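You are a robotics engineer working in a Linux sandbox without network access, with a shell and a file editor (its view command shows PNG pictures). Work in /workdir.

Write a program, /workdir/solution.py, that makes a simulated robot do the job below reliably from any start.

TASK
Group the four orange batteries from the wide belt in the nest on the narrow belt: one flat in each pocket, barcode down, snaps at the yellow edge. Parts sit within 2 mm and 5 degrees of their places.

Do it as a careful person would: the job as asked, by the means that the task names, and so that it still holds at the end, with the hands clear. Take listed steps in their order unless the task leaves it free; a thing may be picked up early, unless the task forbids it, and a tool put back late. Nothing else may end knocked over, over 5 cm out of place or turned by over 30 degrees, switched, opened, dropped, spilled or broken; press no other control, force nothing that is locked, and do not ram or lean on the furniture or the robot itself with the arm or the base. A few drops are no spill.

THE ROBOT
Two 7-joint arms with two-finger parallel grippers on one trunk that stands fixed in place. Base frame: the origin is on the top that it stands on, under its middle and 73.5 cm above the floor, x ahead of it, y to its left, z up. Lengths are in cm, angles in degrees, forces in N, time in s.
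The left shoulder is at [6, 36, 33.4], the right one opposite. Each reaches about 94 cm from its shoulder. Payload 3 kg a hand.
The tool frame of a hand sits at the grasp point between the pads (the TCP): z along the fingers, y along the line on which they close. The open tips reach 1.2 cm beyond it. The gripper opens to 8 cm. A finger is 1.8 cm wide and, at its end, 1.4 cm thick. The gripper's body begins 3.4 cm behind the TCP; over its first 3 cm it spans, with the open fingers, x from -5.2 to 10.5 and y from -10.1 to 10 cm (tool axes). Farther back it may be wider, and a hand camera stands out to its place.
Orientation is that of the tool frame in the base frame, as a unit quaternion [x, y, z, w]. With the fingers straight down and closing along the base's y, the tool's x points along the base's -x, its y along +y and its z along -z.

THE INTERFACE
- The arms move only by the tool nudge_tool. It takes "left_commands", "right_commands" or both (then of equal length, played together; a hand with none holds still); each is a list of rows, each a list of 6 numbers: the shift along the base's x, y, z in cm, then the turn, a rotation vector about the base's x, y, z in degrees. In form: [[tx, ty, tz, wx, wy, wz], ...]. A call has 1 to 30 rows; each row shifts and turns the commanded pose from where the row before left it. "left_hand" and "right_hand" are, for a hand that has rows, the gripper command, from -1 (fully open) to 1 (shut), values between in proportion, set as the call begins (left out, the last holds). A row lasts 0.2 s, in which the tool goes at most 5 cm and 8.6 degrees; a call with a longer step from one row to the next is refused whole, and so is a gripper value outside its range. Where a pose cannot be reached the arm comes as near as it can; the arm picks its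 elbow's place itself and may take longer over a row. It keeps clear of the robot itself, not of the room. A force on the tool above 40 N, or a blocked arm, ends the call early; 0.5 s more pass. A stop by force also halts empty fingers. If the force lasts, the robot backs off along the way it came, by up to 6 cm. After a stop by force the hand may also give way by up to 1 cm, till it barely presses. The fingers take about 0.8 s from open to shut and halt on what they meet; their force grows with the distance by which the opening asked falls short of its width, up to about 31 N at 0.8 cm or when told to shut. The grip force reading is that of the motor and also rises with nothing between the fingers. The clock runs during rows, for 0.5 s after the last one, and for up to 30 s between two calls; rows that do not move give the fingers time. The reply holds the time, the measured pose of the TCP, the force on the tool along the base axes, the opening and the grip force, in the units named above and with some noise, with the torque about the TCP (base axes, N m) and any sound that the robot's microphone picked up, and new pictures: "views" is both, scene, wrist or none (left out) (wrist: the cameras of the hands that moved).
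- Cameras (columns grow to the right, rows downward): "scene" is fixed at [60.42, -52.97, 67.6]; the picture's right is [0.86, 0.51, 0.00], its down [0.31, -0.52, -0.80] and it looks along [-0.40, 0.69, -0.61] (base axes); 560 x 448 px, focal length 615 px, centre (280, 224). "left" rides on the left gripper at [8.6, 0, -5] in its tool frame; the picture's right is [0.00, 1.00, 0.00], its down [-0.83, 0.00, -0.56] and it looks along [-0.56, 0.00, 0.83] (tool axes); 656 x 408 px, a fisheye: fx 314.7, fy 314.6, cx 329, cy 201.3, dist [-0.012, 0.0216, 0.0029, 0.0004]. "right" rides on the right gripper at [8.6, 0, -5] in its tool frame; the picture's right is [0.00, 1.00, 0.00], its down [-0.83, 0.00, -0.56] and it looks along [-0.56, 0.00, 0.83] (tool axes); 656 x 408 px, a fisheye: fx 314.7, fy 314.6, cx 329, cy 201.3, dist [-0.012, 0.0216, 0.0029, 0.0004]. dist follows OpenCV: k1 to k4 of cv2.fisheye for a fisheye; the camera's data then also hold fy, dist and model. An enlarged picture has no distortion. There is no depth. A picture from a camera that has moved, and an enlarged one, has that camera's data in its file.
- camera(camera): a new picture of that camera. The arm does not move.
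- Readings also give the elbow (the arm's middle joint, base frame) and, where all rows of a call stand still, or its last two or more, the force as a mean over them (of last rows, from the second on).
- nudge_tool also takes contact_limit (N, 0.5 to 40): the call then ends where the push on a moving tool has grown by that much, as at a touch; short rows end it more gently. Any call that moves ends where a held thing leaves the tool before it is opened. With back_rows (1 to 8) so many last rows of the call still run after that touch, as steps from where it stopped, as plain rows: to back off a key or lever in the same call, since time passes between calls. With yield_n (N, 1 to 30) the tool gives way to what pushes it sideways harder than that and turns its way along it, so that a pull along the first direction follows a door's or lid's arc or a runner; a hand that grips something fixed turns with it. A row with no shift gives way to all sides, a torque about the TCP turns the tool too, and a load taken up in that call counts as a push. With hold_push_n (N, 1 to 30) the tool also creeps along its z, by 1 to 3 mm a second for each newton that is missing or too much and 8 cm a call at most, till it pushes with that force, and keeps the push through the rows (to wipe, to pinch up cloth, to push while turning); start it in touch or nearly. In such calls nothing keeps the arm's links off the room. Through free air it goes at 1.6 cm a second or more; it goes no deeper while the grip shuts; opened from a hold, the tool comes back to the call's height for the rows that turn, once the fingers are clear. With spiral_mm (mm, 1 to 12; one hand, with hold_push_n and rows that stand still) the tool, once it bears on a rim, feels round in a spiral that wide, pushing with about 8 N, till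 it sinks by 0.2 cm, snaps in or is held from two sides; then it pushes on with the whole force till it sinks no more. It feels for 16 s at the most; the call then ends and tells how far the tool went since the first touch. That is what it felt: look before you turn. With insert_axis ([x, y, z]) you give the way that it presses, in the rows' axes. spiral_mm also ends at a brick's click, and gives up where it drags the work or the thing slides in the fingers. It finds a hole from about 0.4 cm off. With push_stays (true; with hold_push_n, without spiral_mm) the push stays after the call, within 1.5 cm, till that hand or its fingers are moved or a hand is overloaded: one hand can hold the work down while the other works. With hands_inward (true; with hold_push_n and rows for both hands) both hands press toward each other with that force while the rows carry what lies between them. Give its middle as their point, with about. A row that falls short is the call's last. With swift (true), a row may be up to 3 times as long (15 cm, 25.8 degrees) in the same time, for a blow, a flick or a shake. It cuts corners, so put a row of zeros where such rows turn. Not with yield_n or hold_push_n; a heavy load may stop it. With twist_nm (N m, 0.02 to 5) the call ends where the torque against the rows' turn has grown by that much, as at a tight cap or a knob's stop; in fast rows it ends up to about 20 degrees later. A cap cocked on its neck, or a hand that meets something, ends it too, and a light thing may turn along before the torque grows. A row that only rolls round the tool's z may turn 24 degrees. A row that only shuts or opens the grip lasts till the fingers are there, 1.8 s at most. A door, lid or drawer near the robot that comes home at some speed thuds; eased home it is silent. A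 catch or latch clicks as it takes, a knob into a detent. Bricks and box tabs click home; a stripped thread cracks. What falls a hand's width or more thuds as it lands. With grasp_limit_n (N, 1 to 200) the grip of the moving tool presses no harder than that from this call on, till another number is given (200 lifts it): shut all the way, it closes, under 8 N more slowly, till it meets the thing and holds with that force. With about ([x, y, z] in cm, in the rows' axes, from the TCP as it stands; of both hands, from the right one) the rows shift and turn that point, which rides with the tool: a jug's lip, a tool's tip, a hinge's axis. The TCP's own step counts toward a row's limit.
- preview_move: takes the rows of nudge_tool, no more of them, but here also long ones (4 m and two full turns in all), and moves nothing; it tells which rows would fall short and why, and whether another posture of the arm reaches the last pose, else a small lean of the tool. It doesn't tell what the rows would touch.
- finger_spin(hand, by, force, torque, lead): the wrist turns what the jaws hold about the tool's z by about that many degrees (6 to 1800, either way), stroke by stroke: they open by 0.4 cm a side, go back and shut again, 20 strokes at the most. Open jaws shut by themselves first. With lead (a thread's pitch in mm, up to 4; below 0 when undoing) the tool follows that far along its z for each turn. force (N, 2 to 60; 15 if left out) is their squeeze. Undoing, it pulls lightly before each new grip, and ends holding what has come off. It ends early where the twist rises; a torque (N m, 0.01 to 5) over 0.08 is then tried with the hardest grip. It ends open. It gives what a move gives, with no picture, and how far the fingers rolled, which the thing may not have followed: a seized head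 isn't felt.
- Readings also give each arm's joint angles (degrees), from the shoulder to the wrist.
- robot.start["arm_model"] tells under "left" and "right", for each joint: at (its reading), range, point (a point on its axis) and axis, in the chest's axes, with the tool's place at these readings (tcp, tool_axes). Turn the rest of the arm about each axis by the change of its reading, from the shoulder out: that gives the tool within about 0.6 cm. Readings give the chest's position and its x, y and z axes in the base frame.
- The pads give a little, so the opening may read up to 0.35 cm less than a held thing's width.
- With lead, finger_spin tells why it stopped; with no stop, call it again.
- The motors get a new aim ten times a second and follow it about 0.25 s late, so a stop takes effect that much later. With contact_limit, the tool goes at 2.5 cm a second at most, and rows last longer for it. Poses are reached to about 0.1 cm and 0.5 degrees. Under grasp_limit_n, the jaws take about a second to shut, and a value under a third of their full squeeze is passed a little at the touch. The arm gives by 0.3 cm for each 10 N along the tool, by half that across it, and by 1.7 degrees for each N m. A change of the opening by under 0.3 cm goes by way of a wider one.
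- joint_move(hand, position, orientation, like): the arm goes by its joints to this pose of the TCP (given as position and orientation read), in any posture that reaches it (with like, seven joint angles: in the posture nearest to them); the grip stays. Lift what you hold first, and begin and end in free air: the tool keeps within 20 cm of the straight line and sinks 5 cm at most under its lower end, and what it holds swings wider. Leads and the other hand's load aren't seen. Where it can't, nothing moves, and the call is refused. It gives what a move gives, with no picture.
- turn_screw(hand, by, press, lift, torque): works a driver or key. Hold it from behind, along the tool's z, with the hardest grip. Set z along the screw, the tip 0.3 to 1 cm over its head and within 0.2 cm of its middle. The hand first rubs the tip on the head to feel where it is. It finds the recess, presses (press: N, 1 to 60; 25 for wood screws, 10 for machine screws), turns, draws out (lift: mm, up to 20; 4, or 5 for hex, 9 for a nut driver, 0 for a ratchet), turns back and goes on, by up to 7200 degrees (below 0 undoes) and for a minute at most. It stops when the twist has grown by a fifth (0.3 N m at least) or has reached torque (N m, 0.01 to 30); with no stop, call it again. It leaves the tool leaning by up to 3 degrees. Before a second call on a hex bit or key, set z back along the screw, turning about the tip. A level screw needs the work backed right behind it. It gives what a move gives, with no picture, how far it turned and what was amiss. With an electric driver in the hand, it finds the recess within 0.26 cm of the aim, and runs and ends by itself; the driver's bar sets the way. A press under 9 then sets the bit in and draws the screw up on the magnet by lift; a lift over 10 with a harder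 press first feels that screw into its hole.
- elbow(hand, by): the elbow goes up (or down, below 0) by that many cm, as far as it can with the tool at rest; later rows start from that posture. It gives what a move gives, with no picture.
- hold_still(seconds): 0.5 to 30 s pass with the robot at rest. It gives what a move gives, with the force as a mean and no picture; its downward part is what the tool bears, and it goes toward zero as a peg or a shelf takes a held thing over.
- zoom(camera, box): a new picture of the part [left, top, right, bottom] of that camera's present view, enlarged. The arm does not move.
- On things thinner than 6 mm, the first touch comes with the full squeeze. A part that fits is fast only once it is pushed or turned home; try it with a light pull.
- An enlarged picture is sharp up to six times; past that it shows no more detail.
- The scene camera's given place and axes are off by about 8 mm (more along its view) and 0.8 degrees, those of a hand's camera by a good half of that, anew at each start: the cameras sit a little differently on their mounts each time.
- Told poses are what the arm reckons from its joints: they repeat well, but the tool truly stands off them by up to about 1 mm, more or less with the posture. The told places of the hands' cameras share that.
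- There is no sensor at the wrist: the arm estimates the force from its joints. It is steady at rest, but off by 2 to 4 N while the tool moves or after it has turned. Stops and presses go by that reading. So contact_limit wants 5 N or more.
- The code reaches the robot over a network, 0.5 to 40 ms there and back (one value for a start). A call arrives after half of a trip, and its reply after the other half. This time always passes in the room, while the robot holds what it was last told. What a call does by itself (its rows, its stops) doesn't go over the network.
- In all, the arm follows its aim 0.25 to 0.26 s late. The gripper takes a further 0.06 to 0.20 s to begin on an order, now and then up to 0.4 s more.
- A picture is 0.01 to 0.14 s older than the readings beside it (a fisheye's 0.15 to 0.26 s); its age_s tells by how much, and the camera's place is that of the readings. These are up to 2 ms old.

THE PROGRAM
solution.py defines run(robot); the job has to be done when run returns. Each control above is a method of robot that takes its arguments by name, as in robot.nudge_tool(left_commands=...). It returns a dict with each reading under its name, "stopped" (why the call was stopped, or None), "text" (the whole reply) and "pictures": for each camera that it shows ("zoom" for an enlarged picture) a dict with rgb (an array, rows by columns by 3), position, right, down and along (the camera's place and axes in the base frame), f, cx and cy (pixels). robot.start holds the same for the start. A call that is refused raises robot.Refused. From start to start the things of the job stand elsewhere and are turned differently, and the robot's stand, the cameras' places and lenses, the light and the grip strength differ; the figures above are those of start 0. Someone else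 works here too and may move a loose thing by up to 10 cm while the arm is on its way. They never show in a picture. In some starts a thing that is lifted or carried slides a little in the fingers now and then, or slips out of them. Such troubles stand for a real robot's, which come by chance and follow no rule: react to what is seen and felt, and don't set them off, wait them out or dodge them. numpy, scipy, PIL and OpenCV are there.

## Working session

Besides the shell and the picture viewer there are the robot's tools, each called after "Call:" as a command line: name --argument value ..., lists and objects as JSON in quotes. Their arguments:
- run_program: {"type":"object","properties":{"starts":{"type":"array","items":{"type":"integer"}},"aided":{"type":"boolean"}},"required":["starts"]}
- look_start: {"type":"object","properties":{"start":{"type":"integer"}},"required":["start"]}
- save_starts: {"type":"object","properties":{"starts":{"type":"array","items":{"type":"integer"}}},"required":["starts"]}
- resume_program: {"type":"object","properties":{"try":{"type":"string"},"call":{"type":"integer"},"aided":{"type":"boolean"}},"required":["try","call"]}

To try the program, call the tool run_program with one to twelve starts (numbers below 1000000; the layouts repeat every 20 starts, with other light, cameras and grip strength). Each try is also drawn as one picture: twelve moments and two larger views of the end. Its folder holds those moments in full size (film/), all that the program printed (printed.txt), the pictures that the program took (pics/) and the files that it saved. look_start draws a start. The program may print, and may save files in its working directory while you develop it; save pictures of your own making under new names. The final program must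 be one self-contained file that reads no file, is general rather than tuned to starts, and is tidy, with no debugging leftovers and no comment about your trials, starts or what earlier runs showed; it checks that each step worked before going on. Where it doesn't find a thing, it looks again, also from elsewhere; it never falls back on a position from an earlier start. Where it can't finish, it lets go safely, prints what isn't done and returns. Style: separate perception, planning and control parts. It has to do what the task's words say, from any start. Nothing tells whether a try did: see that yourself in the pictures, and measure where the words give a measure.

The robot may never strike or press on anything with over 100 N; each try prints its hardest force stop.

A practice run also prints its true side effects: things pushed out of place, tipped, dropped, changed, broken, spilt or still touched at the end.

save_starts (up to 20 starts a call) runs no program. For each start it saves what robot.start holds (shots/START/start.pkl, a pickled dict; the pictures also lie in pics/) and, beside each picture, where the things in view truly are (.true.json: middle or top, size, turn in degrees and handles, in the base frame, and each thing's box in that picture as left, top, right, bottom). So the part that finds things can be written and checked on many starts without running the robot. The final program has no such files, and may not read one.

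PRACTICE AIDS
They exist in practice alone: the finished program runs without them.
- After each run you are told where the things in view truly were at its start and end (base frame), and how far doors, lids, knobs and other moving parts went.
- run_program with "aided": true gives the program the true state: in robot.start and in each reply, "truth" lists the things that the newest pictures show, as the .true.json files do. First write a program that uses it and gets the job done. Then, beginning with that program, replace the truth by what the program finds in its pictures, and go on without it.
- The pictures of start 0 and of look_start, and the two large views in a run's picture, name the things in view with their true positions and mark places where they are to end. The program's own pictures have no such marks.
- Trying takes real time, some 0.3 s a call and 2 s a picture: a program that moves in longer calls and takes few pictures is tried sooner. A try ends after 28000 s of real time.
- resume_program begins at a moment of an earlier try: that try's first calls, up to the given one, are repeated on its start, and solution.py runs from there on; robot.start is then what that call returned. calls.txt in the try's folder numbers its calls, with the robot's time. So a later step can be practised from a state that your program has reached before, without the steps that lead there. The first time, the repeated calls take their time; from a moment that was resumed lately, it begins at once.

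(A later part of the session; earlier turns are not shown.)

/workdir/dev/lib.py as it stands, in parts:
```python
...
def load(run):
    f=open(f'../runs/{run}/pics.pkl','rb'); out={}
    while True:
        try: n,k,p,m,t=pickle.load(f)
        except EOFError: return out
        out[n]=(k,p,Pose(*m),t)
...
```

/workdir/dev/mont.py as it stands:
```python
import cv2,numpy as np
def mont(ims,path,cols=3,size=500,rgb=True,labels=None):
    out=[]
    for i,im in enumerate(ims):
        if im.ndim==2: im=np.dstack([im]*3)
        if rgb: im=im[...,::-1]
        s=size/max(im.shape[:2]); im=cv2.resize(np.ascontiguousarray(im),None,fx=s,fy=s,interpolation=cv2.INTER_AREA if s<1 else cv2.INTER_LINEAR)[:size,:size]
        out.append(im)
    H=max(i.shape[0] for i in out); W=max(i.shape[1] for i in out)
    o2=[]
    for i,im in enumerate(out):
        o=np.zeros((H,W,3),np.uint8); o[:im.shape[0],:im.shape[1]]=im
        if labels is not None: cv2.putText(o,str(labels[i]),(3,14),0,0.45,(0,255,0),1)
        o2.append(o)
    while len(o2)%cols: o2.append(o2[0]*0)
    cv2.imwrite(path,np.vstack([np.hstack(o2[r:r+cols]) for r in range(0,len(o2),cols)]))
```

View /workdir/runs/018_start10009/film.png

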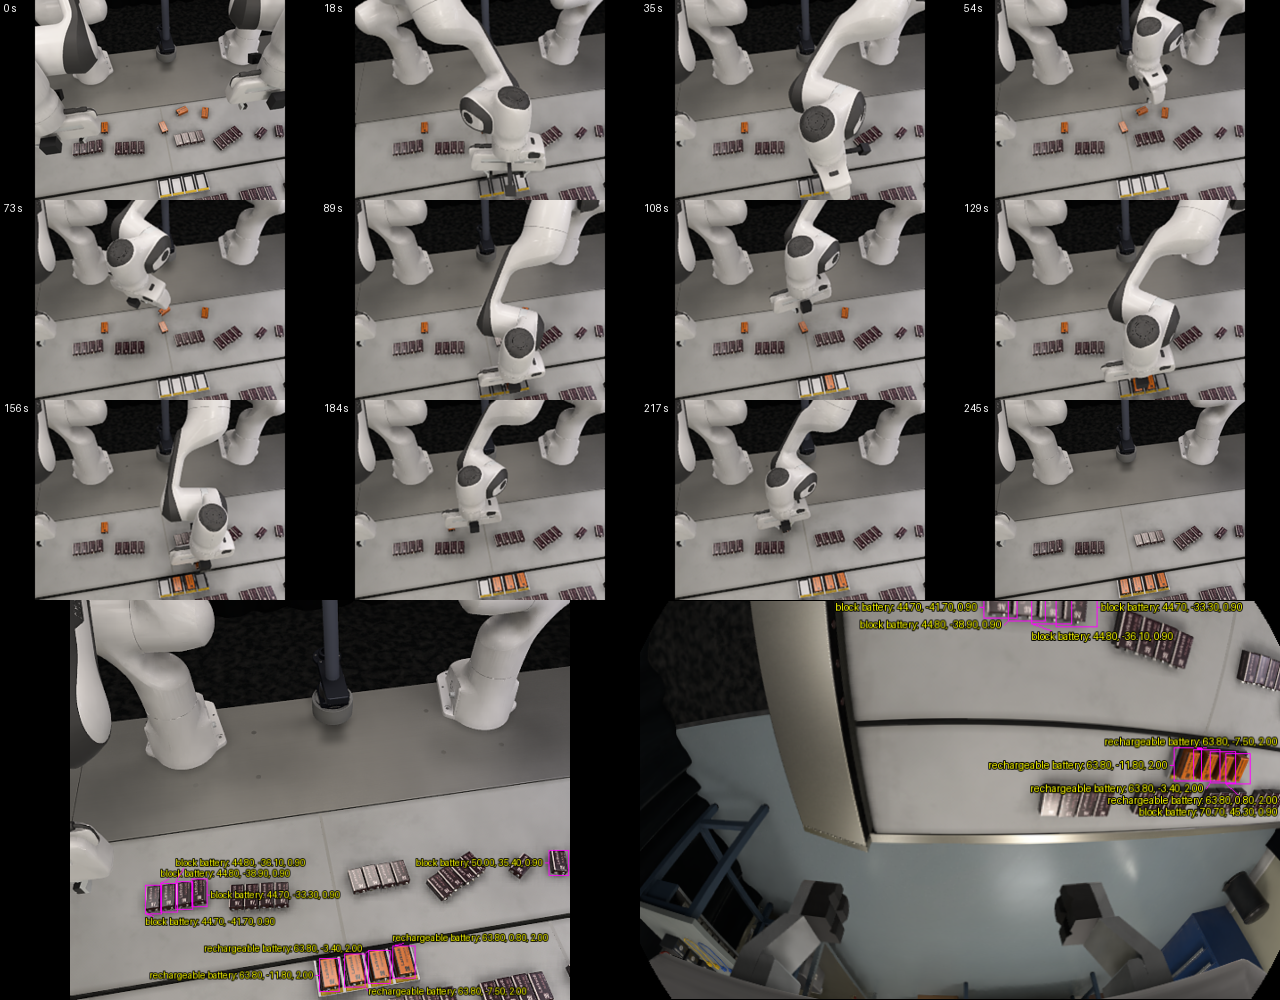

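```bash
cd /workdir/runs/018_start10009; ls . film; ls pics | tail -12
```

```text
.:
calls.txt
film
film.png
pics
printed.txt
solution.py

film:
00_0s.png
01_18s.png
02_35s.png
03_54s.png
04_73s.png
05_89s.png
06_108s.png
07_129s.png
08_156s.png
09_184s.png
10_217s.png
11_245s.png
237_zoom.json
237_zoom.png
245_zoom.json
245_zoom.png
246_zoom.json
246_zoom.png
249_zoom.json
249_zoom.png
252_zoom.json
252_zoom.png
255_zoom.json
255_zoom.png
```

```bash
cd /workdir/dev; python - <<'E'
import glob,cv2,numpy as np,re
from mont import mont
for run in ('018','019'):
    ims=[];labs=[]
    for d in sorted(glob.glob(f'../runs/{run}_start*'),key=lambda d:int(d.split('start')[1])):
        fs=sorted(glob.glob(d+'/pics/*_zoom.png'))[-4:]
        for k,f in enumerate(fs):
            im=cv2.imread(f)[...,::-1]; h=im.shape[0]; w=im.shape[1]
            ims.append(np.ascontiguousarray(im[int(.17*h):int(.83*h),int(.17*w):int(.83*w)])); labs.append(d.split('start')[1]+f' p{k}')
    mont(ims,f'/tmp/end{run}.png',8,220,labels=labs)
E
cd ../runs; for r in 018 019; do cat ${r}_start*/printed.txt | sort | uniq -c; grep -l -E "slipped|no battery shows" ${r}_start*/printed.txt | wc -l; done; grep -il thud 01[89]_start*/calls.txt; md5sum ../solution.py 019_start20019/solution.py
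```

```text
     10 Done: all four batteries are seated in the nest.
      2 Setback: a battery is no longer where it was.
      1 Setback: a battery is out of reach that way.
      8 Setback: a battery slipped out of the fingers.
      1 Setback: found no way to a battery.
      2 Setback: the fingers have no room beside a battery.
4
     10 Done: all four batteries are seated in the nest.
      3 Setback: a battery is no longer where it was.
      1 Setback: a battery is not squarely between the fingers.
     21 Setback: a battery slipped out of the fingers.
      1 Setback: no battery shows between the fingers.
      1 Setback: the fingers have no room beside a battery.
7
580583efcab48025b0ea4e1fd7aff323  ../solution.py
580583efcab48025b0ea4e1fd7aff323  019_start20019/solution.py
```

View /tmp/end018.png

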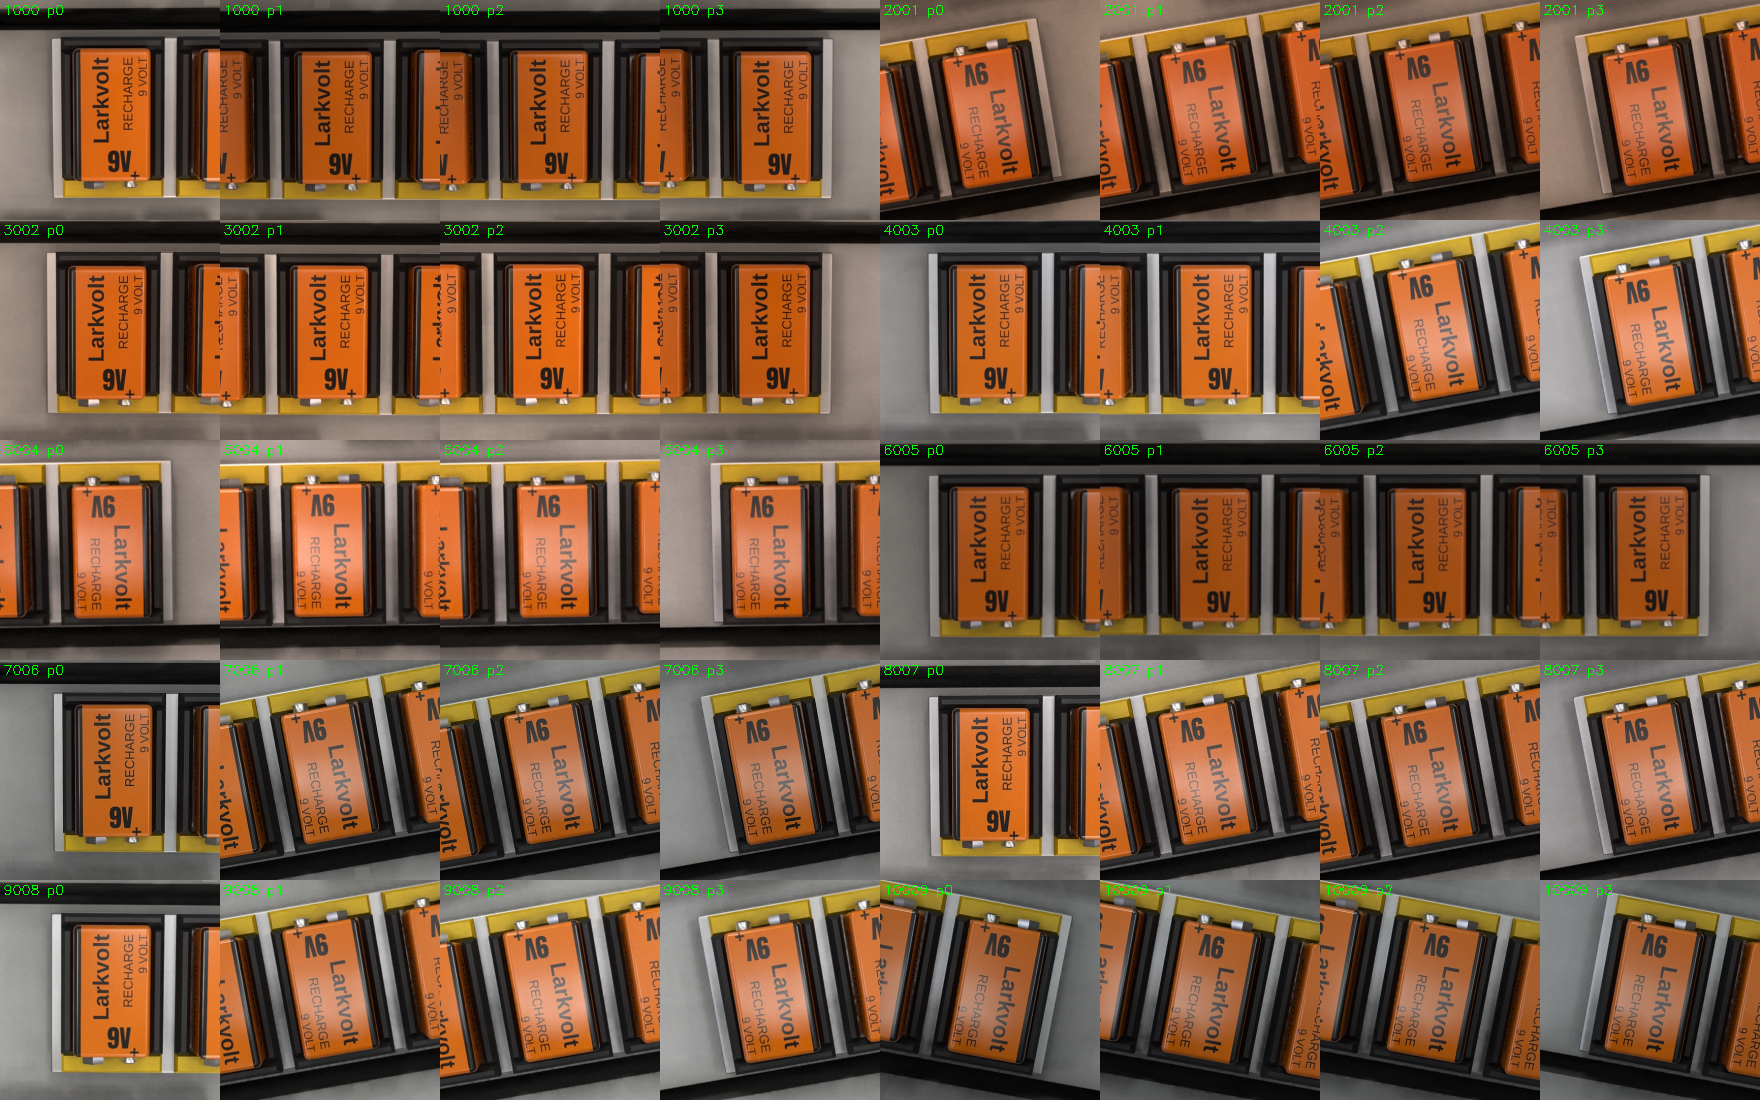

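View /tmp/end019.png

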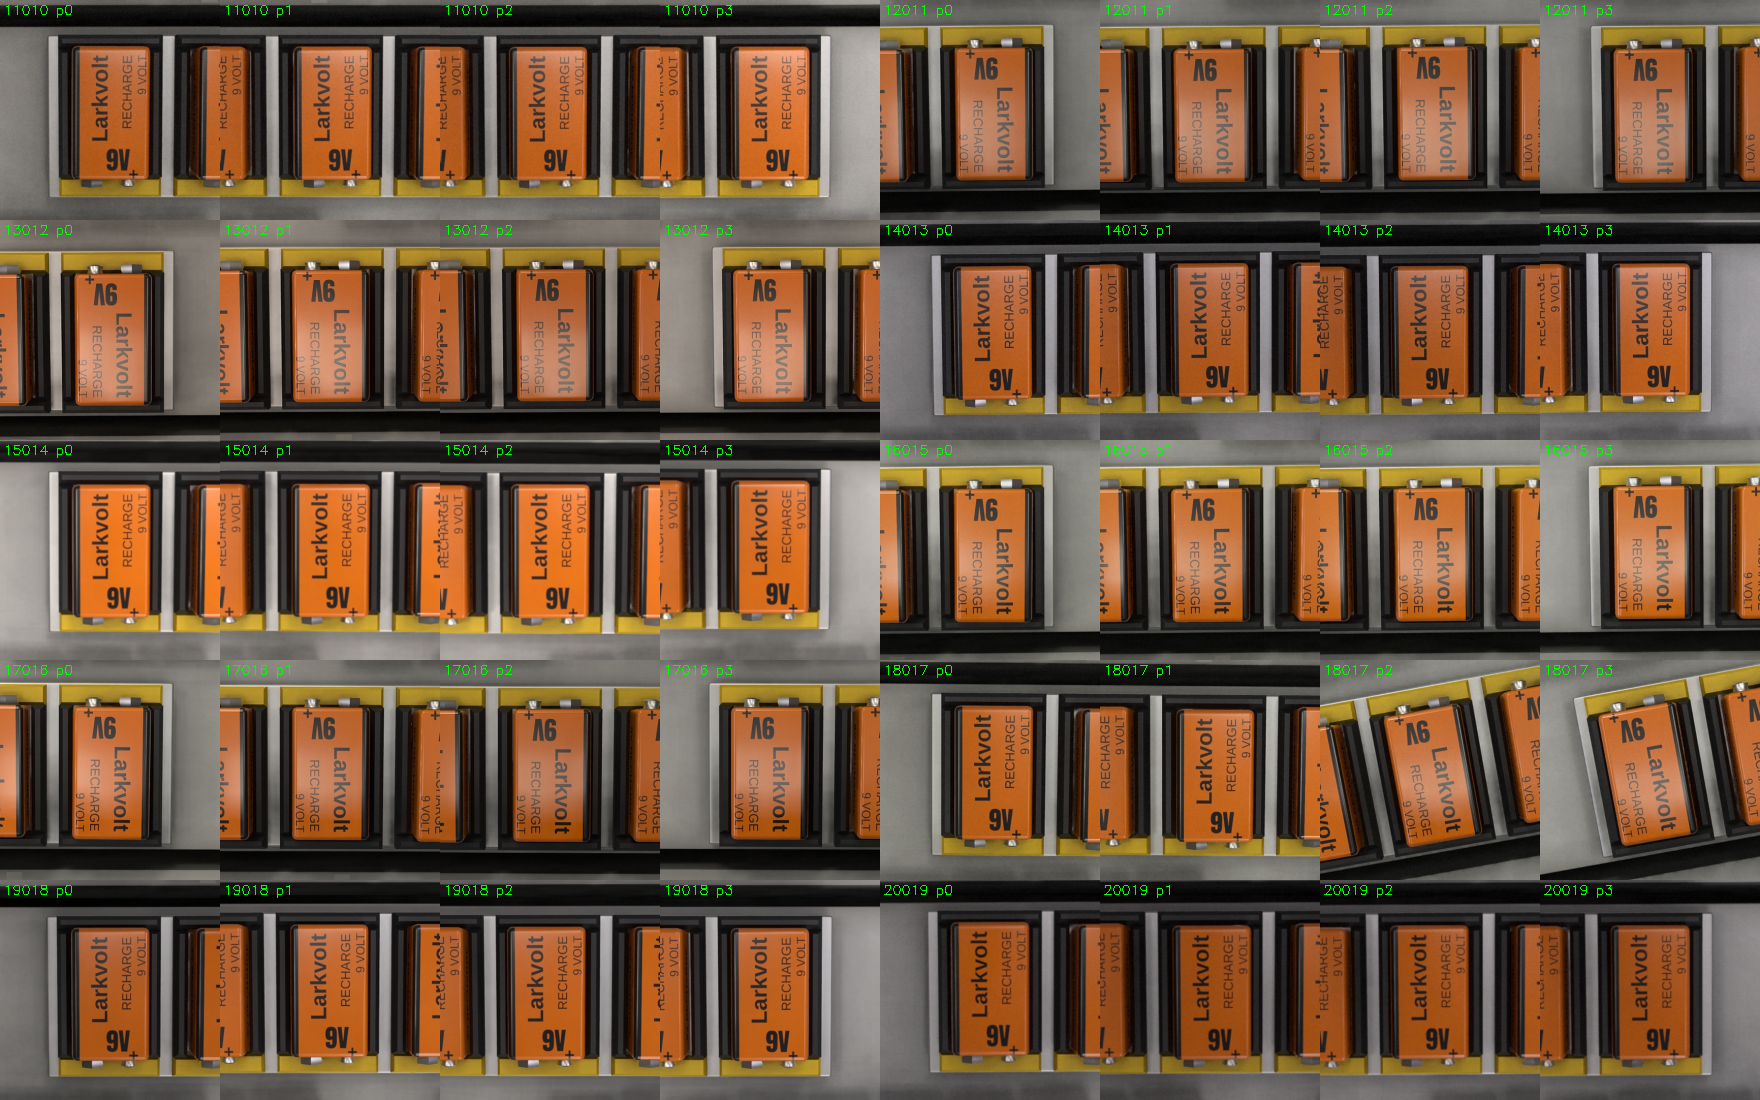

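```bash
cd /workdir/runs; grep -c -i "left the tool" 01[89]_start*/calls.txt | tr '\n' ' '; echo; head -3 019_start12011/calls.txt | cut -c1-200; grep -n -i -B4 "left the tool" 019_start12011/calls.txt | cut -c1-200 | head -20; sed -n 40,75p 019_start12011/calls.txt | cut -c1-140
```

```text
018_start1000/calls.txt:0 018_start10009/calls.txt:0 018_start2001/calls.txt:0 018_start3002/calls.txt:0 018_start4003/calls.txt:0 018_start5004/calls.txt:0 018_start6005/calls.txt:0 018_start7006/calls.txt:0 018_start8007/calls.txt:0 018_start9008/calls.txt:0 019_start11010/calls.txt:0 019_start12011/calls.txt:0 019_start13012/calls.txt:0 019_start14013/calls.txt:0 019_start15014/calls.txt:0 019_start16015/calls.txt:0 019_start17016/calls.txt:0 019_start18017/calls.txt:0 019_start19018/calls.txt:0 019_start20019/calls.txt:0 
1 2.0 s joint_move
2 5.2 s joint_move
3 5.6 s camera
40 56.4 s camera
41 57.0 s zoom
42 57.8 s preview_move
43 58.9 s nudge_tool
44 59.3 s zoom
45 60.9 s nudge_tool
46 61.3 s zoom
47 62.5 s nudge_tool
48 63.8 s nudge_tool
49 64.2 s zoom
50 64.3 s preview_move
51 68.0 s nudge_tool
52 68.4 s zoom
53 69.8 s nudge_tool
54 70.2 s zoom
55 73.2 s nudge_tool
56 73.6 s zoom
57 74.6 s nudge_tool
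58 76.1 s nudge_tool
59 77.5 s nudge_tool
60 81.2 s joint_move
61 81.2 s preview_move
62 81.9 s nudge_tool
63 82.3 s zoom
64 84.4 s nudge_tool
65 86.8 s joint_move
66 86.9 s preview_move
67 87.6 s nudge_tool
68 88.5 s nudge_tool
69 88.9 s camera
70 89.5 s zoom
71 90.1 s preview_move
72 91.2 s nudge_tool
73 91.6 s zoom
74 93.4 s nudge_tool
75 93.8 s zoom
```

```bash
cd /workdir/dev; python - <<'E'
import glob,cv2,json,numpy as np
from mont import mont
fs=sorted(glob.glob('../runs/019_start12011/pics/*_zoom.png'))
fs=[f for f in fs if json.load(open(f[:-3]+'json'))['position'][2]<14]
mont([np.ascontiguousarray(cv2.imread(f)[...,::-1]) for f in fs],'/tmp/m.png',8,190,labels=[f.split('/')[-1][:3] for f in fs])
E
```

```text
(no output)
```

View /tmp/m.png

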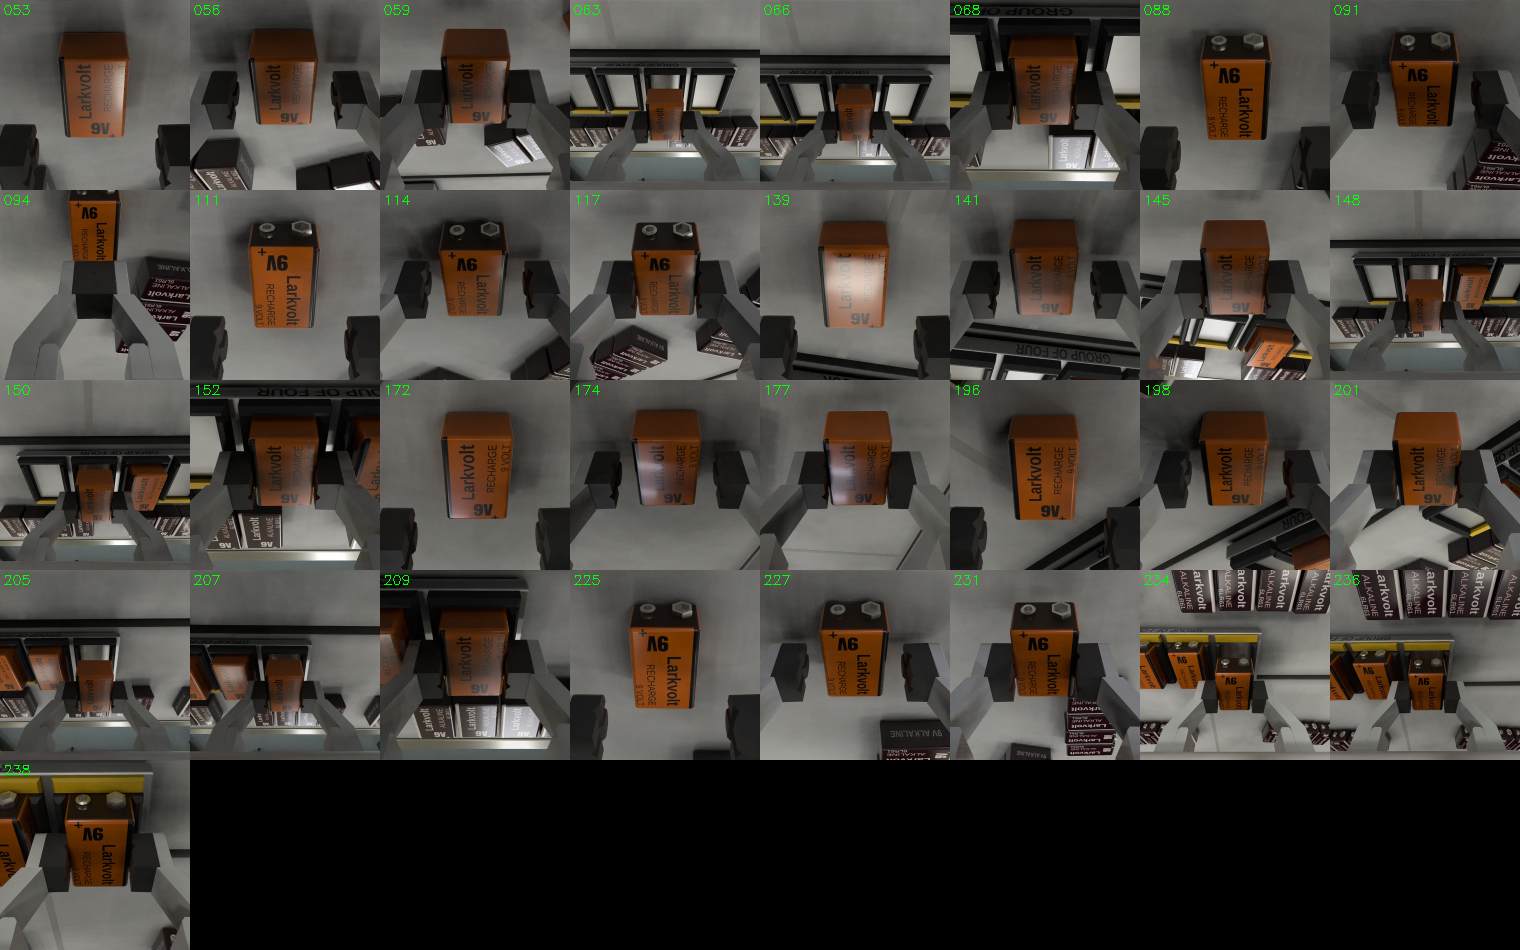

